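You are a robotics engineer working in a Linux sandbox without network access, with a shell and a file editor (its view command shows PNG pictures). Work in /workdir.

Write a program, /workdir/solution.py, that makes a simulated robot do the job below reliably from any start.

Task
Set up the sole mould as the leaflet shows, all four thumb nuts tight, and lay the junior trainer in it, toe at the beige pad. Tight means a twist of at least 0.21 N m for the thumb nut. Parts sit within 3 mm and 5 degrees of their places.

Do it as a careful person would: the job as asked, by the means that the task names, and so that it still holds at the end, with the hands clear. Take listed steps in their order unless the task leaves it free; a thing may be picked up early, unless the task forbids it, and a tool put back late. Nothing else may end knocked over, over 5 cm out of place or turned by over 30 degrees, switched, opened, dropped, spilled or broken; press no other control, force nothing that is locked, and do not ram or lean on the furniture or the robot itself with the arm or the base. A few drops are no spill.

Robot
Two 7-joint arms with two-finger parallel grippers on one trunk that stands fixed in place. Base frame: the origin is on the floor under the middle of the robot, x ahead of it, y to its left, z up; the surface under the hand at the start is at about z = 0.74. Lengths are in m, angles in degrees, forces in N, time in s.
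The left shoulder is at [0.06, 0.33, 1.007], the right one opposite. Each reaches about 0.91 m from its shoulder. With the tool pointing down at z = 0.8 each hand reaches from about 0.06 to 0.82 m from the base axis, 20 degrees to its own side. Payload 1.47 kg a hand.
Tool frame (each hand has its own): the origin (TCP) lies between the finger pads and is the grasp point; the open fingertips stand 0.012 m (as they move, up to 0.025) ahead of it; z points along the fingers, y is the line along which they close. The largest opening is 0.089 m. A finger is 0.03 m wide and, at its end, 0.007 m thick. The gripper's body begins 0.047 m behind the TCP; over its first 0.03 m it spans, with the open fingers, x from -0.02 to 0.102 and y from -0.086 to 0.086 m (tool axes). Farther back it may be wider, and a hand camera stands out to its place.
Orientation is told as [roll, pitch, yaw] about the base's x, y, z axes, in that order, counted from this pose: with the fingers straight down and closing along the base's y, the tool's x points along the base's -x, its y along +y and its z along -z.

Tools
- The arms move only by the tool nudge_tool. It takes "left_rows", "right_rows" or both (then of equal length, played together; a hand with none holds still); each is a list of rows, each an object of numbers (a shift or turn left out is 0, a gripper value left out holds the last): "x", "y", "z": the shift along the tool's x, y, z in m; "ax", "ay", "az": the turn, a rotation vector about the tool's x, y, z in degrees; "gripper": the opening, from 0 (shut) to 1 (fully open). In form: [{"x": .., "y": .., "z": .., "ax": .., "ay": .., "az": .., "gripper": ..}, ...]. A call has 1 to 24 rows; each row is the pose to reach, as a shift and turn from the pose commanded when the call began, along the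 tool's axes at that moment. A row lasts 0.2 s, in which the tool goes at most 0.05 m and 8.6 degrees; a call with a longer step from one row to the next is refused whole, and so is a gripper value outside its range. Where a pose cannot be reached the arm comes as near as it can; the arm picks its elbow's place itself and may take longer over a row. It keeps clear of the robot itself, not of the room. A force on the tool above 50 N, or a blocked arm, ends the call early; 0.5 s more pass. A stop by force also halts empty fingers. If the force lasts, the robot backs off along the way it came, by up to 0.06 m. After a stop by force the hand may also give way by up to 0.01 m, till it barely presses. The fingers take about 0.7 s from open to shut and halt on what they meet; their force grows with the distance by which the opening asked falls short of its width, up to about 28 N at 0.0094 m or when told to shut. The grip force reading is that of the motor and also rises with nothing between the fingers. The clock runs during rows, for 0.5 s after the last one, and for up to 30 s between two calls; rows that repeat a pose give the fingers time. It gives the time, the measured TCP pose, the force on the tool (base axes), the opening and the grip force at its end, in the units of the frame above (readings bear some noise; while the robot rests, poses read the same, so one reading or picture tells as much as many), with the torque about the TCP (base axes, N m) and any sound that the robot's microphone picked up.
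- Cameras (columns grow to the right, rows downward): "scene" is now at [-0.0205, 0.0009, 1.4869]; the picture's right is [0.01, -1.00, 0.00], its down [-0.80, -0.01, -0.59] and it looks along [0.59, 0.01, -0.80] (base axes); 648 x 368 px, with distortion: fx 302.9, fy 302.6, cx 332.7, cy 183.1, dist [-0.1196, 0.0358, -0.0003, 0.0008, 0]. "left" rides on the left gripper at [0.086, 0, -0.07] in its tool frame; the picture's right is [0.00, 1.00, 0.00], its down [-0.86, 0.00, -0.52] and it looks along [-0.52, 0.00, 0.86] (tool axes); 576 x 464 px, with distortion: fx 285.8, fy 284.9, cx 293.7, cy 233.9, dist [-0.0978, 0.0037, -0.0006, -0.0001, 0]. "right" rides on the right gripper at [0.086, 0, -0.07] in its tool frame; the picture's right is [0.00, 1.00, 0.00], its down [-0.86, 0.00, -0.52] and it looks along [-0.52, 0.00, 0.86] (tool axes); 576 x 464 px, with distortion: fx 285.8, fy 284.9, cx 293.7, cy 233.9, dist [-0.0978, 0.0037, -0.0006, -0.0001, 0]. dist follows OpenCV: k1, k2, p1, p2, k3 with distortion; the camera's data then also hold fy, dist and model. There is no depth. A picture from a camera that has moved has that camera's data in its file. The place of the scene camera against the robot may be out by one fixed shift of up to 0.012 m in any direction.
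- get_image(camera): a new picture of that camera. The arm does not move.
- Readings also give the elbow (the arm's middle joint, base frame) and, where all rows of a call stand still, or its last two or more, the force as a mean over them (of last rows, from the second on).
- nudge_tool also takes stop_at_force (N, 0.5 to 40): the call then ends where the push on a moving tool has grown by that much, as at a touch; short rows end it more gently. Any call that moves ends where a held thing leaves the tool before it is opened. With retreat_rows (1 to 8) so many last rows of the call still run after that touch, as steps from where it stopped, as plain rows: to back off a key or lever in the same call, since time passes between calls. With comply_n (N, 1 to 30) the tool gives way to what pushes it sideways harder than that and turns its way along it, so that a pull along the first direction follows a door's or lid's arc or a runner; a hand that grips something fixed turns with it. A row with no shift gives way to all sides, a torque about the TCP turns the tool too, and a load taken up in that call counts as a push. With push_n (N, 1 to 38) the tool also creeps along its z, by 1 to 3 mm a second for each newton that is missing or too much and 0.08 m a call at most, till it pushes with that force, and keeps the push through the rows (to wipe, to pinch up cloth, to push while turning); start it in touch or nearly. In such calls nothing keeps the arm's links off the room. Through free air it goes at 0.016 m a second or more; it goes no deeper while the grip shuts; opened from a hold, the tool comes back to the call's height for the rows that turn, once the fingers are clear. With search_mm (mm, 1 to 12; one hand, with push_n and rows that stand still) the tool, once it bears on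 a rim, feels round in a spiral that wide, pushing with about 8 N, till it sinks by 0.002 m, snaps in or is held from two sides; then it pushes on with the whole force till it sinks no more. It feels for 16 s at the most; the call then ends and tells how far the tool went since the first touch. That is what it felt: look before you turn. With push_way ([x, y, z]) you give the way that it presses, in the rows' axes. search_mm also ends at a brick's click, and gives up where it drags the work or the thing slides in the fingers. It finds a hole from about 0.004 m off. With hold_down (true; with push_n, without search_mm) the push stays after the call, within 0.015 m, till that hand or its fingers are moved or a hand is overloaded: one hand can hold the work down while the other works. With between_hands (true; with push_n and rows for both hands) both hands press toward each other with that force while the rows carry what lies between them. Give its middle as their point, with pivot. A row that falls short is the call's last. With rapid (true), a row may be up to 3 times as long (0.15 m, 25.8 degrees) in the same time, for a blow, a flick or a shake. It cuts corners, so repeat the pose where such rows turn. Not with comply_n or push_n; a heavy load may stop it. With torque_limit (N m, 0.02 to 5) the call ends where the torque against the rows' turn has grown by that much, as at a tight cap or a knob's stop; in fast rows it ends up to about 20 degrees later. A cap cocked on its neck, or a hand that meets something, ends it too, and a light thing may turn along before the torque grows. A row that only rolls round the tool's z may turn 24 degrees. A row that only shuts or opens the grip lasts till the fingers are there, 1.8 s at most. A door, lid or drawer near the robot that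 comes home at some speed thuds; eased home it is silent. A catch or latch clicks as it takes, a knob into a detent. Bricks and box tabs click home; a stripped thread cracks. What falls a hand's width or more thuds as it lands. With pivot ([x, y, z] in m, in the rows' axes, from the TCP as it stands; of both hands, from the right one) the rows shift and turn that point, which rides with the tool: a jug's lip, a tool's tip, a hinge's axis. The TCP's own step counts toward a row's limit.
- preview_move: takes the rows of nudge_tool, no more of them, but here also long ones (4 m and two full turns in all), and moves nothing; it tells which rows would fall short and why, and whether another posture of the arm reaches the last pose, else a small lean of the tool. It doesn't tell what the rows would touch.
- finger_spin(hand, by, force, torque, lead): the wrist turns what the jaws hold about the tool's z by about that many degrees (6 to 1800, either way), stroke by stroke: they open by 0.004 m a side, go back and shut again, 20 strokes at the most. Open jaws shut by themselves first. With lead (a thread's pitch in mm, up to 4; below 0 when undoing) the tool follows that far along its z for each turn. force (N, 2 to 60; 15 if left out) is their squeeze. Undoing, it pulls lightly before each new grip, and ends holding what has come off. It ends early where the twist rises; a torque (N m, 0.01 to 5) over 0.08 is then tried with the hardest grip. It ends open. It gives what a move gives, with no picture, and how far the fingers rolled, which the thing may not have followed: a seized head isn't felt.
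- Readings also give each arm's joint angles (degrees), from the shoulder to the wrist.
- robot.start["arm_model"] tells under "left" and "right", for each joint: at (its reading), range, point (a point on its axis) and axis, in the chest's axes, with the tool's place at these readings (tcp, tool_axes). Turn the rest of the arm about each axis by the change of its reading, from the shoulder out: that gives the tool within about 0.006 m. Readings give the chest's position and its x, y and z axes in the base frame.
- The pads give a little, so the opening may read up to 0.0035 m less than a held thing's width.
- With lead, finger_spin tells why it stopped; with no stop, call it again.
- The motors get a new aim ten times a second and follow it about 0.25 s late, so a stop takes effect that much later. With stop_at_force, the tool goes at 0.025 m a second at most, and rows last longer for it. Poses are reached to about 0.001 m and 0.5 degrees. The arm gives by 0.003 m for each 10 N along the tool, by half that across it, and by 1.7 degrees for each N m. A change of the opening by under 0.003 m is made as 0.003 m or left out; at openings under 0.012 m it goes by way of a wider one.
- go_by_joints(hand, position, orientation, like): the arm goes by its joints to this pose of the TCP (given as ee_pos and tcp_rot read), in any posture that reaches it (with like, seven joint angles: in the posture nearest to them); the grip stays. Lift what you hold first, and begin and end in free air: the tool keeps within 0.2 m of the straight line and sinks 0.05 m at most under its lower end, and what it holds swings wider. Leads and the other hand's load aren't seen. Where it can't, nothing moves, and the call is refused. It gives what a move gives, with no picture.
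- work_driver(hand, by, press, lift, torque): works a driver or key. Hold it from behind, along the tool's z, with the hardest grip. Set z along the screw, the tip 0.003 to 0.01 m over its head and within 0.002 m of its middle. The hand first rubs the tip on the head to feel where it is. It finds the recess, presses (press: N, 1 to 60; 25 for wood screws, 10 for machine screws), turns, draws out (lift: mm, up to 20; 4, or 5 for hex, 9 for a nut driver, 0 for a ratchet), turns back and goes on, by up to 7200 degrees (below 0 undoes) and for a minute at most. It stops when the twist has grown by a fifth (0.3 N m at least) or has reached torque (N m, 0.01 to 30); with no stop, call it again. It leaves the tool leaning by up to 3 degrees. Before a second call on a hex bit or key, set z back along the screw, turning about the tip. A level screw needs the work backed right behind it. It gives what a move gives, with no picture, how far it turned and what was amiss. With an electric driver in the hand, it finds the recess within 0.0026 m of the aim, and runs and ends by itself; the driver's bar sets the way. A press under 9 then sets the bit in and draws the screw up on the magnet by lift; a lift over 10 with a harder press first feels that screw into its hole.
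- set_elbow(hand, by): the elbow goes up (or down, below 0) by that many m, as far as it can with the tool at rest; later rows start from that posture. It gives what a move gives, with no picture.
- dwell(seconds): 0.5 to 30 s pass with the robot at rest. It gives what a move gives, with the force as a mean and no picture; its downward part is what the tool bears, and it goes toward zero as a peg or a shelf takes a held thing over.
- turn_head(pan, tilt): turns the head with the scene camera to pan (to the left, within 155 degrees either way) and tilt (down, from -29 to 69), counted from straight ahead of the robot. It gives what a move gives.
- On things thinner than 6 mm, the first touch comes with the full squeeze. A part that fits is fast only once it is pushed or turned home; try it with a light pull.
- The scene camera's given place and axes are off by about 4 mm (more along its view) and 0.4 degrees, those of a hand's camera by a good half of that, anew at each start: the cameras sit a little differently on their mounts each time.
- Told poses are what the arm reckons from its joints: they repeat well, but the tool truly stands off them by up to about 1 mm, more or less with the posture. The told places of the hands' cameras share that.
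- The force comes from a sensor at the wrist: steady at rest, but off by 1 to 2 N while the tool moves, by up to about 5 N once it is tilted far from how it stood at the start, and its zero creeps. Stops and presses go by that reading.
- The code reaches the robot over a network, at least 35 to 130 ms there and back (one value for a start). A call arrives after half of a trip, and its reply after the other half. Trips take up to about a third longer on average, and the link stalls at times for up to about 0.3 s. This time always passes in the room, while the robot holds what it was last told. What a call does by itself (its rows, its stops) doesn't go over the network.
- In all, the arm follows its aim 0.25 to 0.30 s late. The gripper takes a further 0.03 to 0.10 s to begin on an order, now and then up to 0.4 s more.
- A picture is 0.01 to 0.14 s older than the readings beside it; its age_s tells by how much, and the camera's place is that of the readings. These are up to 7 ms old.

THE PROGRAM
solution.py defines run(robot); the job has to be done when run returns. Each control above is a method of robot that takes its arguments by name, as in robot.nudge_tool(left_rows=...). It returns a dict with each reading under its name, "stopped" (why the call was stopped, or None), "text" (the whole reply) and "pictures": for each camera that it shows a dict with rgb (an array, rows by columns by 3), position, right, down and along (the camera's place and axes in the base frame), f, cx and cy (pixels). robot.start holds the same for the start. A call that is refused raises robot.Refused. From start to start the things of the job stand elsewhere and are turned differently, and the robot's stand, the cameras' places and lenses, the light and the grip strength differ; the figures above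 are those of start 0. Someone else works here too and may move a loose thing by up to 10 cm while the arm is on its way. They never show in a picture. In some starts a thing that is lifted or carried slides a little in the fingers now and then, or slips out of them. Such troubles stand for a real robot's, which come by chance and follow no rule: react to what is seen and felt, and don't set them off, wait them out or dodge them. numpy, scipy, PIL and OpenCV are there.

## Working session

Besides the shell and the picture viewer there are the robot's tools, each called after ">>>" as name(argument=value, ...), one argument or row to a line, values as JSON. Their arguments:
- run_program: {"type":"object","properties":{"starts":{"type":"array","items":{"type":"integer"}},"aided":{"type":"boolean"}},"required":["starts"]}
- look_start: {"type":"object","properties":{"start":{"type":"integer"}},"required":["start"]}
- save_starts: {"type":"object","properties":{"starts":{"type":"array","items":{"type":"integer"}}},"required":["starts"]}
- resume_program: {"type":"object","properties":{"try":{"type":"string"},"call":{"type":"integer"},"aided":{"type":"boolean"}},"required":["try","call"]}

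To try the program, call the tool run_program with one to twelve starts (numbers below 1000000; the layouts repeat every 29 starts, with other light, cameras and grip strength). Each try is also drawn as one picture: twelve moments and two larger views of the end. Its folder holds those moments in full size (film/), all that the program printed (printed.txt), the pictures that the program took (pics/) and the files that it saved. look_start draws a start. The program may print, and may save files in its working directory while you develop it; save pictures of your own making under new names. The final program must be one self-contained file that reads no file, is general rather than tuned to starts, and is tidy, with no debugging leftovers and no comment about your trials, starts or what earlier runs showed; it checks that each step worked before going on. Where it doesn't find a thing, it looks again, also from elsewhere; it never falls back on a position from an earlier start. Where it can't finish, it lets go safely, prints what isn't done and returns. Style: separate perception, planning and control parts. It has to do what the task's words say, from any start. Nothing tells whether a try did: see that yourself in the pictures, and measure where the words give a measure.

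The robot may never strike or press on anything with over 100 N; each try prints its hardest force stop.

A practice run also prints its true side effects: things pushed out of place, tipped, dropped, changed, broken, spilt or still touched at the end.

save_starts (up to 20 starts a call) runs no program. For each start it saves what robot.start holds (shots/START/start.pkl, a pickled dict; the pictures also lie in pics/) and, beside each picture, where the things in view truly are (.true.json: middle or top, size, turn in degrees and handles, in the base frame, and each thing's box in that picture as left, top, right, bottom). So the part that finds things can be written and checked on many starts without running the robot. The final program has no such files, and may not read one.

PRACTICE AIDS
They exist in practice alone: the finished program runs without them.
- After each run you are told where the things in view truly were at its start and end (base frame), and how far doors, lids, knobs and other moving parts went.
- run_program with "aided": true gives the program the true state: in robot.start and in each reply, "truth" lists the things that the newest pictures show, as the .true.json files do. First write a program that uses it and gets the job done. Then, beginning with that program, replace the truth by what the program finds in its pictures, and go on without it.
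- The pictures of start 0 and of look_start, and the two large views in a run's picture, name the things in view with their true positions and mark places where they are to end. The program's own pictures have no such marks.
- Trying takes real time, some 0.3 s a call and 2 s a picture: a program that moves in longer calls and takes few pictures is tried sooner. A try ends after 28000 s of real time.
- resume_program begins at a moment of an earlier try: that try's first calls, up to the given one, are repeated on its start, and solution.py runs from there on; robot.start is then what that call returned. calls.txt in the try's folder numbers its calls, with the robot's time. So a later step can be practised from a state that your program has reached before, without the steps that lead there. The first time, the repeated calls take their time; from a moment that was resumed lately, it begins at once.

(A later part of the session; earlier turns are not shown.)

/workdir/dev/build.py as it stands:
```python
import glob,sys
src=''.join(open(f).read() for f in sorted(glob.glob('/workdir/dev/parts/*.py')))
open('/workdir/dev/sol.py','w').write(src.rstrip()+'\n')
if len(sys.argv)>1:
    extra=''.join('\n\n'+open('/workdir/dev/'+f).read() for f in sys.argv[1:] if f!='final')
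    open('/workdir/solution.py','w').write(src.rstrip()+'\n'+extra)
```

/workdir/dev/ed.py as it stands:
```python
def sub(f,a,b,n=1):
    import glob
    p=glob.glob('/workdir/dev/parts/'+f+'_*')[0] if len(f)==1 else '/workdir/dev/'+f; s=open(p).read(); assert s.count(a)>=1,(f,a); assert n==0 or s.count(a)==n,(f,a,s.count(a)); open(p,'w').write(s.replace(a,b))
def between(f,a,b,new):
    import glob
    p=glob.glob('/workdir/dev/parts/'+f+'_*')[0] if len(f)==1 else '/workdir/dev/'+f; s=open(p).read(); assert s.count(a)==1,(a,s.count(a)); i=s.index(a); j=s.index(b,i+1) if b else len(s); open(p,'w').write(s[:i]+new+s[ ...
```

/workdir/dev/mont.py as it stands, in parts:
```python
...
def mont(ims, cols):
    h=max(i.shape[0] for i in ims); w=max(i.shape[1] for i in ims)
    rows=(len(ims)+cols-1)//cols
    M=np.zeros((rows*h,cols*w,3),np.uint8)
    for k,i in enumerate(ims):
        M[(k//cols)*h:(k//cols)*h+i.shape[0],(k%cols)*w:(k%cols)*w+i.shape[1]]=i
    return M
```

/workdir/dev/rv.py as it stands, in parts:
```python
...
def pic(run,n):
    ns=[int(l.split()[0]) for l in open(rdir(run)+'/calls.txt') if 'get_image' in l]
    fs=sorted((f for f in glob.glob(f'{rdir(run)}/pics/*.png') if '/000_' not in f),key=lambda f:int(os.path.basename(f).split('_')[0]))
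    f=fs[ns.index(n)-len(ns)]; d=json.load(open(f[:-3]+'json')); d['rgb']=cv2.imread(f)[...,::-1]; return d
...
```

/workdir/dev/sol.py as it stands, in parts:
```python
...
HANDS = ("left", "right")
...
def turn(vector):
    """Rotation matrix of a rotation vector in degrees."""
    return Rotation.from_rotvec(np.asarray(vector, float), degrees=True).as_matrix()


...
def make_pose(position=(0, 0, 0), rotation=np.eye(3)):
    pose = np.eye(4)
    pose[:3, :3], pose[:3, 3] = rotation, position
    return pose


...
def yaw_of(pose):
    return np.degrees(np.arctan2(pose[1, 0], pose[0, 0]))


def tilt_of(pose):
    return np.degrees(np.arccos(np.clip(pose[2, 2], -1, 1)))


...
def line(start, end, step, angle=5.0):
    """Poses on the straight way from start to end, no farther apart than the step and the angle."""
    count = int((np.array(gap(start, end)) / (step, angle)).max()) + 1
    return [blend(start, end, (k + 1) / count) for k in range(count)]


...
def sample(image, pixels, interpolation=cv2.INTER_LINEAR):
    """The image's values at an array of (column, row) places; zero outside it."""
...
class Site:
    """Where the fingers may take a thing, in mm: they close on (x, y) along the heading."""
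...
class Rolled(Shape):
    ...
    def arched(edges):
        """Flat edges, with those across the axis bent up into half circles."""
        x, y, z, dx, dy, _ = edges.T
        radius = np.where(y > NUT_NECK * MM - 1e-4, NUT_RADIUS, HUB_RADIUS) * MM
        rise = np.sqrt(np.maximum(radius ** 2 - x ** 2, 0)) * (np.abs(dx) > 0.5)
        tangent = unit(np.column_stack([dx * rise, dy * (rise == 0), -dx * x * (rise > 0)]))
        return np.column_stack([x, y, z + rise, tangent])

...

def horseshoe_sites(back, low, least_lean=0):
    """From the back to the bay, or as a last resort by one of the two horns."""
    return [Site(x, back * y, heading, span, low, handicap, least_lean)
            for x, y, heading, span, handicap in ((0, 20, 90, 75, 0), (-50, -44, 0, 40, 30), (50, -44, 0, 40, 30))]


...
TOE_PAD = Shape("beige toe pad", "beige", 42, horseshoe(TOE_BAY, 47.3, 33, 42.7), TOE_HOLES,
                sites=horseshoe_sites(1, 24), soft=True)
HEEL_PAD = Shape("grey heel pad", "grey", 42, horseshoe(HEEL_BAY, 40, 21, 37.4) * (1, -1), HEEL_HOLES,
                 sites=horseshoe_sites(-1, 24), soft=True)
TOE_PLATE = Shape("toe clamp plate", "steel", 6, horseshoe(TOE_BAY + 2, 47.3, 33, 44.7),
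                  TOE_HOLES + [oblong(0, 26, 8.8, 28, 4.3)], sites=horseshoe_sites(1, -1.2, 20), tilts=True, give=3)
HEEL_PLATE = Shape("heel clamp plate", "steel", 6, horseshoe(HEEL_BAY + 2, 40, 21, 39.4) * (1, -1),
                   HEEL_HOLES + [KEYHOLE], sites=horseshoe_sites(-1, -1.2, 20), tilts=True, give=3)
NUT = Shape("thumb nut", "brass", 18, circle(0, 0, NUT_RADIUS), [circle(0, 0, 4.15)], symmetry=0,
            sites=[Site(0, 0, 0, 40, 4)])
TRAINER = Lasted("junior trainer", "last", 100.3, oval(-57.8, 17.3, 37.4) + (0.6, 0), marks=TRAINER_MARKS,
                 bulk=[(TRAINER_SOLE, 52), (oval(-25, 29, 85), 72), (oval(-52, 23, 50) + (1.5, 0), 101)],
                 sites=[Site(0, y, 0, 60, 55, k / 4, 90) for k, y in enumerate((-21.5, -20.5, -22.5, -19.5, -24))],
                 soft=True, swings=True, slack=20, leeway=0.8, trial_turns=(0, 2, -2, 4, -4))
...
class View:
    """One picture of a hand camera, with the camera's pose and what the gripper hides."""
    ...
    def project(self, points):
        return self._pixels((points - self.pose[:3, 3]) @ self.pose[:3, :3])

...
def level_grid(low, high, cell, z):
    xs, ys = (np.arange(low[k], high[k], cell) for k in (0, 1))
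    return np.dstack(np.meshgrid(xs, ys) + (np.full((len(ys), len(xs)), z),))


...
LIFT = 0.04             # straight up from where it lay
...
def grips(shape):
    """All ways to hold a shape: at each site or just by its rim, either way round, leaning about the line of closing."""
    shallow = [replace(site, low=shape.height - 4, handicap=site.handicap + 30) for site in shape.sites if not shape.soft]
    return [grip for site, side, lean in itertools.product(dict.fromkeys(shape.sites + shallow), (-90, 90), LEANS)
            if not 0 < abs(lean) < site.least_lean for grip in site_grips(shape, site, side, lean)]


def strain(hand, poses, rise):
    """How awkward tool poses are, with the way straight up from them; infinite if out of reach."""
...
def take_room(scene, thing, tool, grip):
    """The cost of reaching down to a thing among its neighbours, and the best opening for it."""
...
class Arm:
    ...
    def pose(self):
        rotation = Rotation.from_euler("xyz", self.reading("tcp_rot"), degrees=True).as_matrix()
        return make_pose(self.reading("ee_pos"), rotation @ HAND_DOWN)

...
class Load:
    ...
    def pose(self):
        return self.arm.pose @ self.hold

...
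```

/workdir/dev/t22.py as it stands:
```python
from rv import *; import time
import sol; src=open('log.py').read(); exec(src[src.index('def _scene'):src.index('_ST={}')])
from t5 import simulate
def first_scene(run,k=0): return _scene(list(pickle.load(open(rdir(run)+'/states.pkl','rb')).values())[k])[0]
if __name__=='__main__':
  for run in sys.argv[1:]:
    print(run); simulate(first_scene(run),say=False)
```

View /workdir/tmp/a.png

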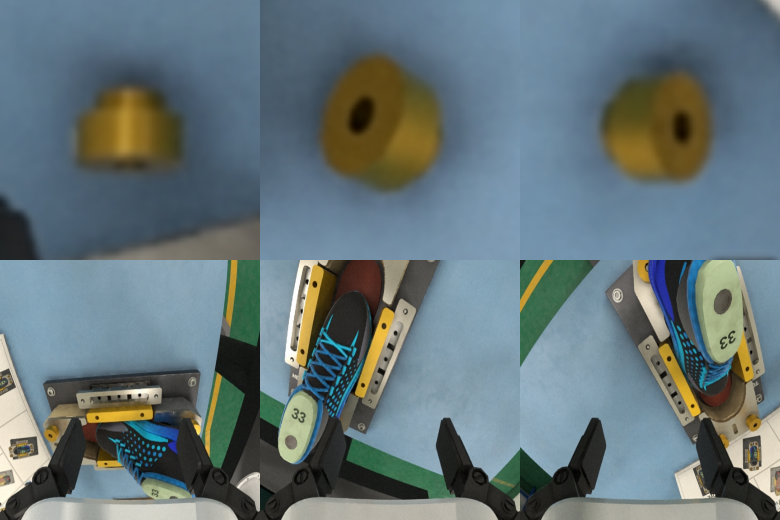

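```bash
cd /workdir/dev; cat fv.py; ./py t33.py 025_start122 268 "heel clamp plate" | head -3; cp ../tmp/a.png ../tmp/b.png; ls ../runs/025_start122/pics | grep -E "^(27|28|29)" 
```

```text
from rv import *
ims=[]
for a in sys.argv[1:]:
    run,ns=a.split(':')
    for n in ns.split(','):
        im=pic(run,int(n))['rgb'][...,::-1].copy(); cv2.putText(im,run[9:]+' '+n,(4,16),0,0.55,(255,255,0),1); ims.append(im)
cv2.imwrite('/workdir/tmp/a.png',mont(ims,int(os.environ.get('C',3))))
268 [432.71 416.45 746.98] -17.653093933547872 6.4396995626326134
left 255
   ((np.float64(3.4), 'heel clamp plate'), np.float64(71.8), 55, 0, [-49.0, 55.0])
272_right.json
272_right.png
274_right.json
274_right.png
280_right.json
280_right.png
284_right.json
284_right.png
287_right.json
287_right.png
290_left.json
290_left.png
292_left.json
292_left.png
299_left.json
299_left.png
```

View /workdir/tmp/b.png

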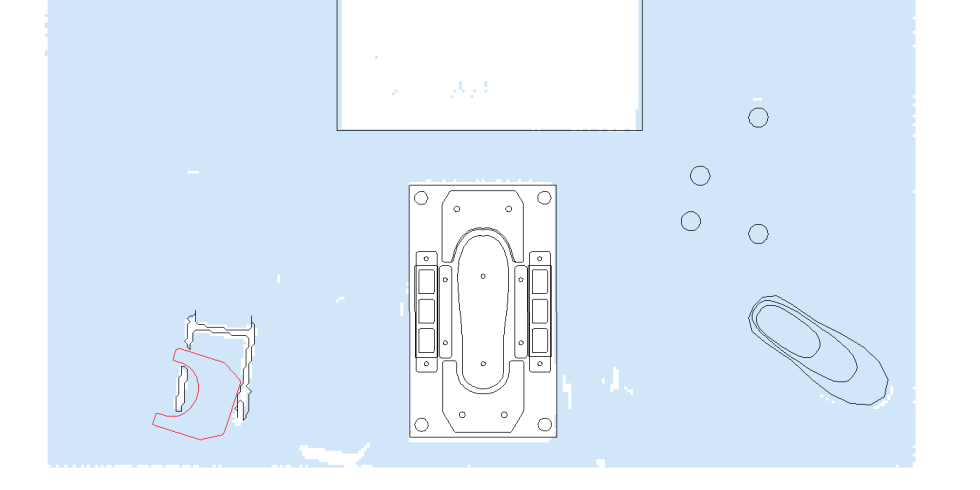

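```bash
cd /workdir/dev; C=2 ./py fv.py 025_start122:272,278,289,292; python3 -c "
import cv2; im=cv2.imread('/workdir/tmp/a.png'); cv2.imwrite('/workdir/tmp/a.png',cv2.resize(im,None,fx=.8,fy=.8,interpolation=cv2.INTER_AREA))"
```

```text
Traceback (most recent call last):
  File "/workdir/dev/fv.py", line 6, in <module>
    im=pic(run,int(n))['rgb'][...,::-1].copy(); cv2.putText(im,run[9:]+' '+n,(4,16),0,0.55,(255,255,0),1); ims.append(im)
       ~~~^^^^^^^^^^^^
  File "/workdir/dev/rv.py", line 8, in pic
    f=fs[ns.index(n)-len(ns)]; d=json.load(open(f[:-3]+'json')); d['rgb']=cv2.imread(f)[...,::-1]; return d
         ~~~~~~~~^^^
ValueError: 292 is not in list
```

View /workdir/tmp/a.png

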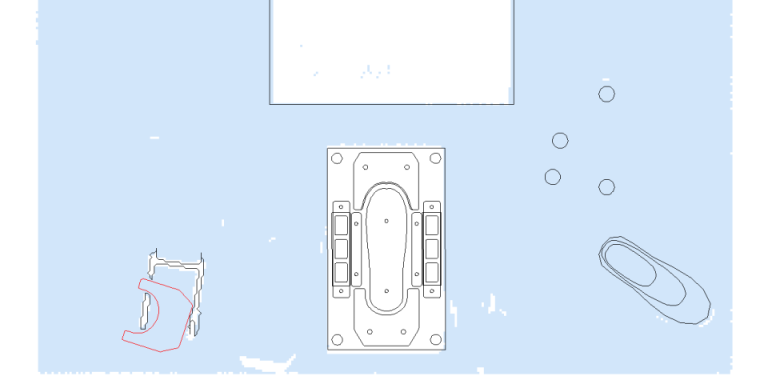

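```bash
cd /workdir/dev; C=2 ./py fv.py 025_start122:272,278,289,293 && python3 -c "
import cv2; im=cv2.imread('/workdir/tmp/a.png'); cv2.imwrite('/workdir/tmp/a.png',cv2.resize(im,None,fx=.8,fy=.8,interpolation=cv2.INTER_AREA))"
```

```text
(no output)
```

View /workdir/tmp/a.png

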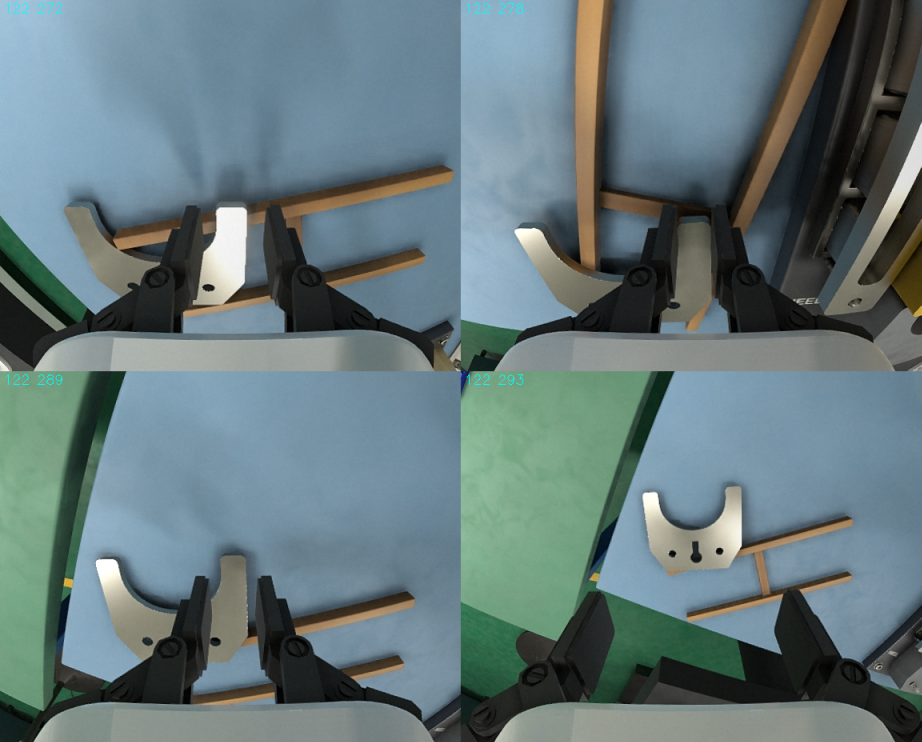

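```bash
cd /workdir/dev; cat rv.py; cat > /tmp/v.py <<'EOF'
from rv import *
run='025_start122'; ims=[]
for n in (9,258,270,278,283,289,291,293,295):
    try: p=pic(run,n)
    except Exception as e: print(n,'no'); continue
    v=View(p,0.02); g=level_grid((0.3,0.0),(0.75,0.65),0.0018,0.752)
    im=sample(np.ascontiguousarray(p['rgb'][...,::-1]),v.project(g)); im=np.ascontiguousarray(im.transpose(1,0,2)[::-1,::-1])
    for y in (0.2,0.3,0.4,0.5): cv2.line(im,(int((0.65-y)/.0018),0),(int((0.65-y)/.0018),8),(0,0,255),2)
    cv2.putText(im,str(n),(4,24),0,0.55,(255,255,0),1); ims.append(im)
cv2.imwrite('/workdir/tmp/a.png',mont(ims,3))
EOF
./py /tmp/v.py; grep -n "rack\|rail" ../runs/025_start122/*.txt | head
```

```text
from t_det import *; from mont import mont; import glob, os
np.set_printoptions(precision=2,suppress=True,linewidth=200)
SH={s.name:s for s in list(STOCK)+[MOULD,PAD_ON_END]+FALLEN_OVER}
def rdir(run): return glob.glob(f'/workdir/runs/{run}*')[0] if not os.path.isdir(f'/workdir/runs/{run}') else f'/workdir/runs/{run}'
def pic(run,n):
    ns=[int(l.split()[0]) for l in open(rdir(run)+'/calls.txt') if 'get_image' in l]
    fs=sorted((f for f in glob.glob(f'{rdir(run)}/pics/*.png') if '/000_' not in f),key=lambda f:int(os.path.basename(f).split('_')[0]))
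    f=fs[ns.index(n)-len(ns)]; d=json.load(open(f[:-3]+'json')); d['rgb']=cv2.imread(f)[...,::-1]; return d
def recs(run): return pickle.load(open(f'{rdir(run)}/rec.pkl','rb'))
def view(run,r):
    v=View(pic(run,r['n']),r['opening'],table_colour=r['colour']); v.told=r['told']; v.pose=r['pose']; return v
def crop(v,S,size=330,extra=(),pad=1.5):
    uv=v.project(apply(S[0].pose,S[0].shape.edges[:,:3])); uv=uv[uv[:,0]>-90]; lo,hi=np.maximum(uv.min(0),0),np.minimum(uv.max(0),(576,464))
    c=(lo+hi)/2; h=max((hi-lo).max()/2*pad,30); h=min(h,260); sc=size/2/h
    A=np.array([[sc,0,size/2-c[0]*sc],[0,sc,size/2-c[1]*sc]])
    im=cv2.warpAffine(np.clip(v.image,0,255).astype(np.uint8)[...,::-1],A,(size,size),flags=cv2.INTER_CUBIC)
    for s,col in zip(S,[(0,0,255),(0,255,0),(255,0,255)]):
        e=s.shape.edges_from(apply(inverse(s.pose),v.pose[:3,3]),True); P=apply(s.pose,e[:,:3])
        for u,w in v.project(P)[v.shows(P)]@A[:,:2].T+A[:,2]: cv2.circle(im,(int(u*16),int(w*16)),14,col,-1,16,4)
    return im
def show(run,ns,size=400,cols=4):
    R={r['n']:r for r in recs(run)}; ims=[]
    for n in ns:
        r=R[n]; v=view(run,r); im=crop(v,[Sighting(SH[r['shape']],r['got']),Sighting(SH[r['shape']],r['expected'])],size)
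        cv2.putText(im,'%d %s'%(n,r['kind']),(4,16),0,0.55,(255,255,0),1); ims.append(im)
    cv2.imwrite('/workdir/tmp/a.png',mont(ims,cols))
if __name__=='__main__': show(sys.argv[1],[int(x) for x in sys.argv[2:]],size=int(os.environ.get('SZ',400)),cols=int(os.environ.get('C',4)))
9 no
258 no
```

View /workdir/tmp/a.png

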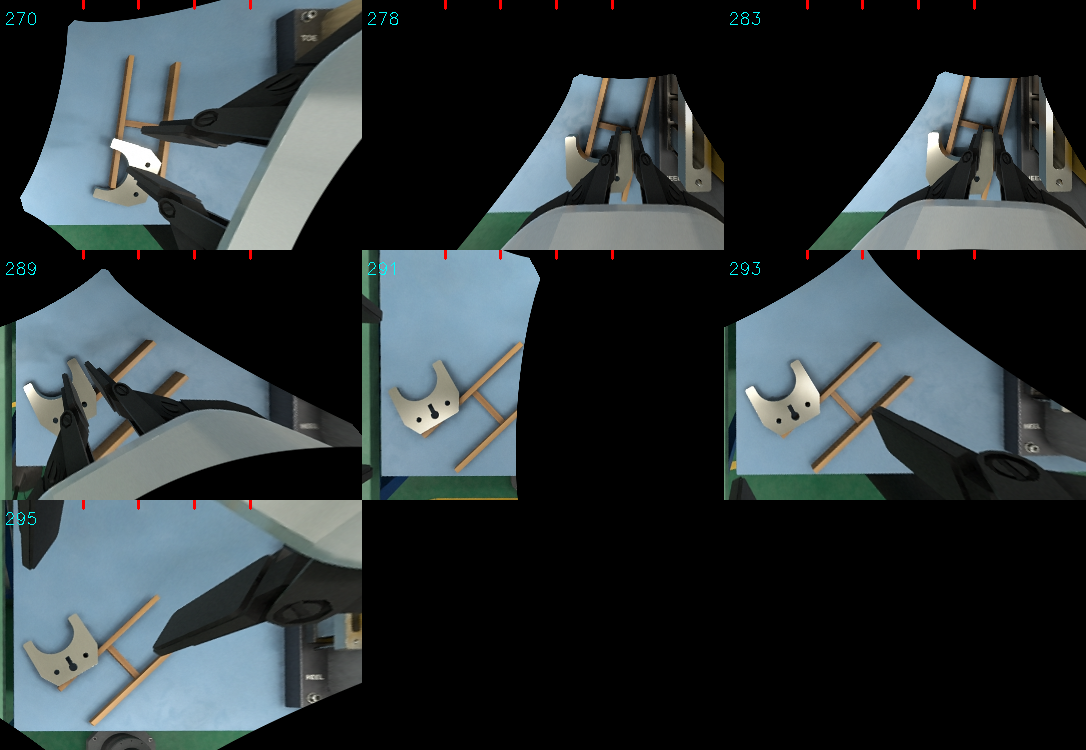

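```bash
cd /workdir/dev; cat > /tmp/e3.py <<'EOF'
from ed import *
between('b','def horseshoe_sites(','NUT_RADIUS, HUB','''def horseshoe_sites(back, back_x, low, least_lean=0):
    """From the bay to the middle of the back, or to one of its corners."""
    corners = [(x * 0.7, 22.2, np.degrees(np.arctan2(96 * back, x)), 3) for x in (-back_x, back_x)]
    return [Site(x, back * y, heading, 75, low, handicap, least_lean) for x, y, heading, handicap in [(0, 20, 90, 0)] + corners]


''')
sub('b',"sites=horseshoe_sites(1, 24)","sites=horseshoe_sites(1, 47.3, 24)")
sub('b',"sites=horseshoe_sites(-1, 24)","sites=horseshoe_sites(-1, 40, 24)")
sub('b',"sites=horseshoe_sites(1, -1.2, 20)","sites=horseshoe_sites(1, 47.3, -1.2, 20)")
sub('b',"sites=horseshoe_sites(-1, -1.2, 20)","sites=horseshoe_sites(-1, 40, -1.2, 20)")
EOF
./py /tmp/e3.py; python3 build.py; cat > t46.py <<'EOF'
from t22 import *
import re
seen={}
for d in sorted(glob.glob('/workdir/runs/02[1-9]_*')):
    if os.path.exists(d+'/states.pkl'): seen[int(d.split('start')[1])%29]=os.path.basename(d)
for lay,run in sorted(seen.items()):
    try: sc=first_scene(run)
    except Exception as e: print(run,e); continue
    if sc.fitted: print(run,'resumed'); continue
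    sc.loose=[t for t in sc.loose if t.shape in (TOE_PLATE,HEEL_PLATE,NUT,TRAINER)]
    out=[]
    for sh in (TOE_PLATE,HEEL_PLATE):
        t=[t for t in sc.loose if t.shape is sh][0]; G=grips(sh); best={}
        for hand in HANDS:
            for g in G:
                P=t.pose@g.approach; s=strain(hand,P[None],LIFT)[0]
                key=round(yaw_of(g.pose@make_pose(rotation=turn((0,0,90))))%180)
                if np.isfinite(s) and g.cost+s<best.get(key,(99,))[0]:
                    c=g.cost+s+take_room(sc,t,P,g)[0]
                    if c<best.get(key,(99,))[0]: best[key]=(round(float(c),1),g.lean)
        out.append('t%.0f %s'%(tilt_of(t.pose),best)); sc.loose.remove(t)
    print(lay,run,*out)
print([(round(g.width*1000,1),(g.pose[:3,3]*1000).round(1)) for sh in (TOE_PLATE,HEEL_PLATE) for g in grips(sh) if g.lean==0][:30:2])
EOF
./py t46.py
```

```text
0 025_start116 t1 {90: (1.5, 0), 116: (4.0, 0), 64: (33.0, 0)} t1 {90: (0.0, 0), 67: (3.0, 0), 113: (3.1, 0)}
1 025_start117 t9 {90: (2.7, -24), 116: (33.1, 0), 64: (5.2, -24)} t10 {90: (0.7, 0), 67: (3.0, 0), 113: (3.1, 0)}
2 024_start2 t1 {90: (3.9, -32), 116: (4.9, -24), 64: (3.9, 0)} t10 {90: (0.0, 0), 67: (3.0, 0), 113: (3.9, 0)}
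3 025_start119 t0 {90: (0.0, 0), 116: (3.0, 0), 64: (4.3, 0)} t12 {90: (1.5, -24), 67: (4.8, -24), 113: (4.6, -24)}
4 024_start4 t12 {90: (1.6, -24), 116: (35.3, -24), 64: (3.3, 0)} t0 {90: (0.0, 0), 67: (3.0, 0), 113: (3.0, 0)}
5 024_start5 t0 {90: (0.1, 0), 116: (3.0, 0), 64: (3.0, 0)} t7 {90: (0.2, 0), 67: (4.6, -24), 113: (33.9, 0)}
6 025_start122 t1 {90: (0.0, 0), 116: (3.0, 0), 64: (3.0, 0)} t6 {90: (39.6, -40), 67: (5.7, -24), 113: (43.0, -40)}
7 024_start7 t0 {90: (0.0, 0), 116: (3.0, 0), 64: (3.0, 0)} t11 {90: (0.5, 0), 67: (3.1, 0), 113: (33.1, 0)}
8 024_start8 t1 {90: (1.8, 24), 116: (31.5, -40), 64: (33.0, -40)} t0 {90: (0.0, 0), 67: (3.0, 0), 113: (3.0, 0)}
9 025_start125 t1 {90: (0.0, 0), 116: (3.0, 0), 64: (3.0, 0)} t0 {90: (0.0, 0), 67: (3.0, 0), 113: (3.1, 0)}
10 024_start10 t9 {90: (0.1, 0), 116: (3.1, 0), 64: (3.1, 0)} t1 {90: (0.8, 0), 67: (3.3, 0), 113: (4.1, 0)}
11 024_start11 t2 {90: (2.5, -24), 116: (4.5, 24), 64: (4.6, -24)} t7 {90: (0.0, 0), 67: (3.1, 0), 113: (3.0, 0)}
12 025_start128 t1 {90: (0.0, 0), 116: (3.1, 0), 64: (3.0, 0)} t0 {90: (0.0, 0), 67: (3.7, 0), 113: (3.0, 0)}
13 024_start13 t0 {90: (2.8, 32), 116: (9.5, 48), 64: (4.7, 24)} t0 {90: (0.0, 0), 67: (3.0, 0), 113: (3.0, 0)}
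14 025_start130 t1 {90: (0.3, 0), 116: (3.0, 0), 64: (5.7, 24)} t6 {90: (0.0, 0), 67: (3.0, 0), 113: (3.0, 0)}
15 025_start131 t0 {90: (0.1, 0), 116: (3.0, 0), 64: (3.0, 0)} t9 {90: (1.4, 0), 67: (7.3, -32), 113: (4.2, 0)}
16 025_start132 t0 {90: (0.0, 0), 116: (3.0, 0), 64: (6.1, -24)} t0 {90: (0.1, 0), 67: (3.0, 0), 113: (3.0, 0)}
17 025_start133 t9 {90: (0.1, 0), 116: (3.1, 0), 64: (3.1, 0)} t1 {90: (0.9, 0), 67: (4.1, 0), 113: (3.2, 0)}
18 024_start18 t6 {90: (0.7, 0), 116: (3.0, 0), 64: (33.0, 0)} t9 {90: (1.0, 0), 67: (4.7, 24), 113: (3.8, 0)}
19 024_start19 t9 {90: (0.1, 0), 116: (3.1, 0), 64: (3.1, 0)} t6 {90: (0.0, 0), 67: (3.1, 0), 113: (3.0, 0)}
20 025_start136 t0 {90: (0.1, 0), 116: (4.4, 0), 64: (3.0, 0)} t1 {90: (0.0, 0), 67: (3.0, 0), 113: (3.0, 0)}
21 024_start21 t0 {90: (1.5, 24), 116: (4.8, 24), 64: (7.5, 40)} t7 {90: (0.0, 0), 67: (3.1, 0), 113: (3.0, 0)}
22 025_start138 t1 {90: (0.8, 0), 116: (4.0, 0), 64: (4.1, 0)} t7 {90: (47.0, -40), 67: (32.7, -40), 113: (35.3, -24)}
[(np.float64(54.5), array([ 0. , 23.8, 21. ])), (np.float64(66.2), array([-32.3,  20.5,  18.3])), (np.float64(66.2), array([32.3, 20.5, 18.3])), (np.float64(54.5), array([ 0. , 23.8, 24.2])), (np.float64(66.2), array([-32.3,  20.5,  21.5])), (np.float64(66.2), array([32.3, 20.5, 21.5])), (np.float64(55.5), array([  0. , -23.3,  20.8])), (np.float64(62.8), array([-27.6, -21.3,  19.1])), (np.float64(62.8), array([ 27.6, -21.3,  19.1])), (np.float64(55.5), array([  0. , -23.3,  24. ])), (np.float64(62.8), array([-27.6, -21.3,  22.3])), (np.float64(62.8), array([ 27.6, -21.3,  22.3]))]
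```

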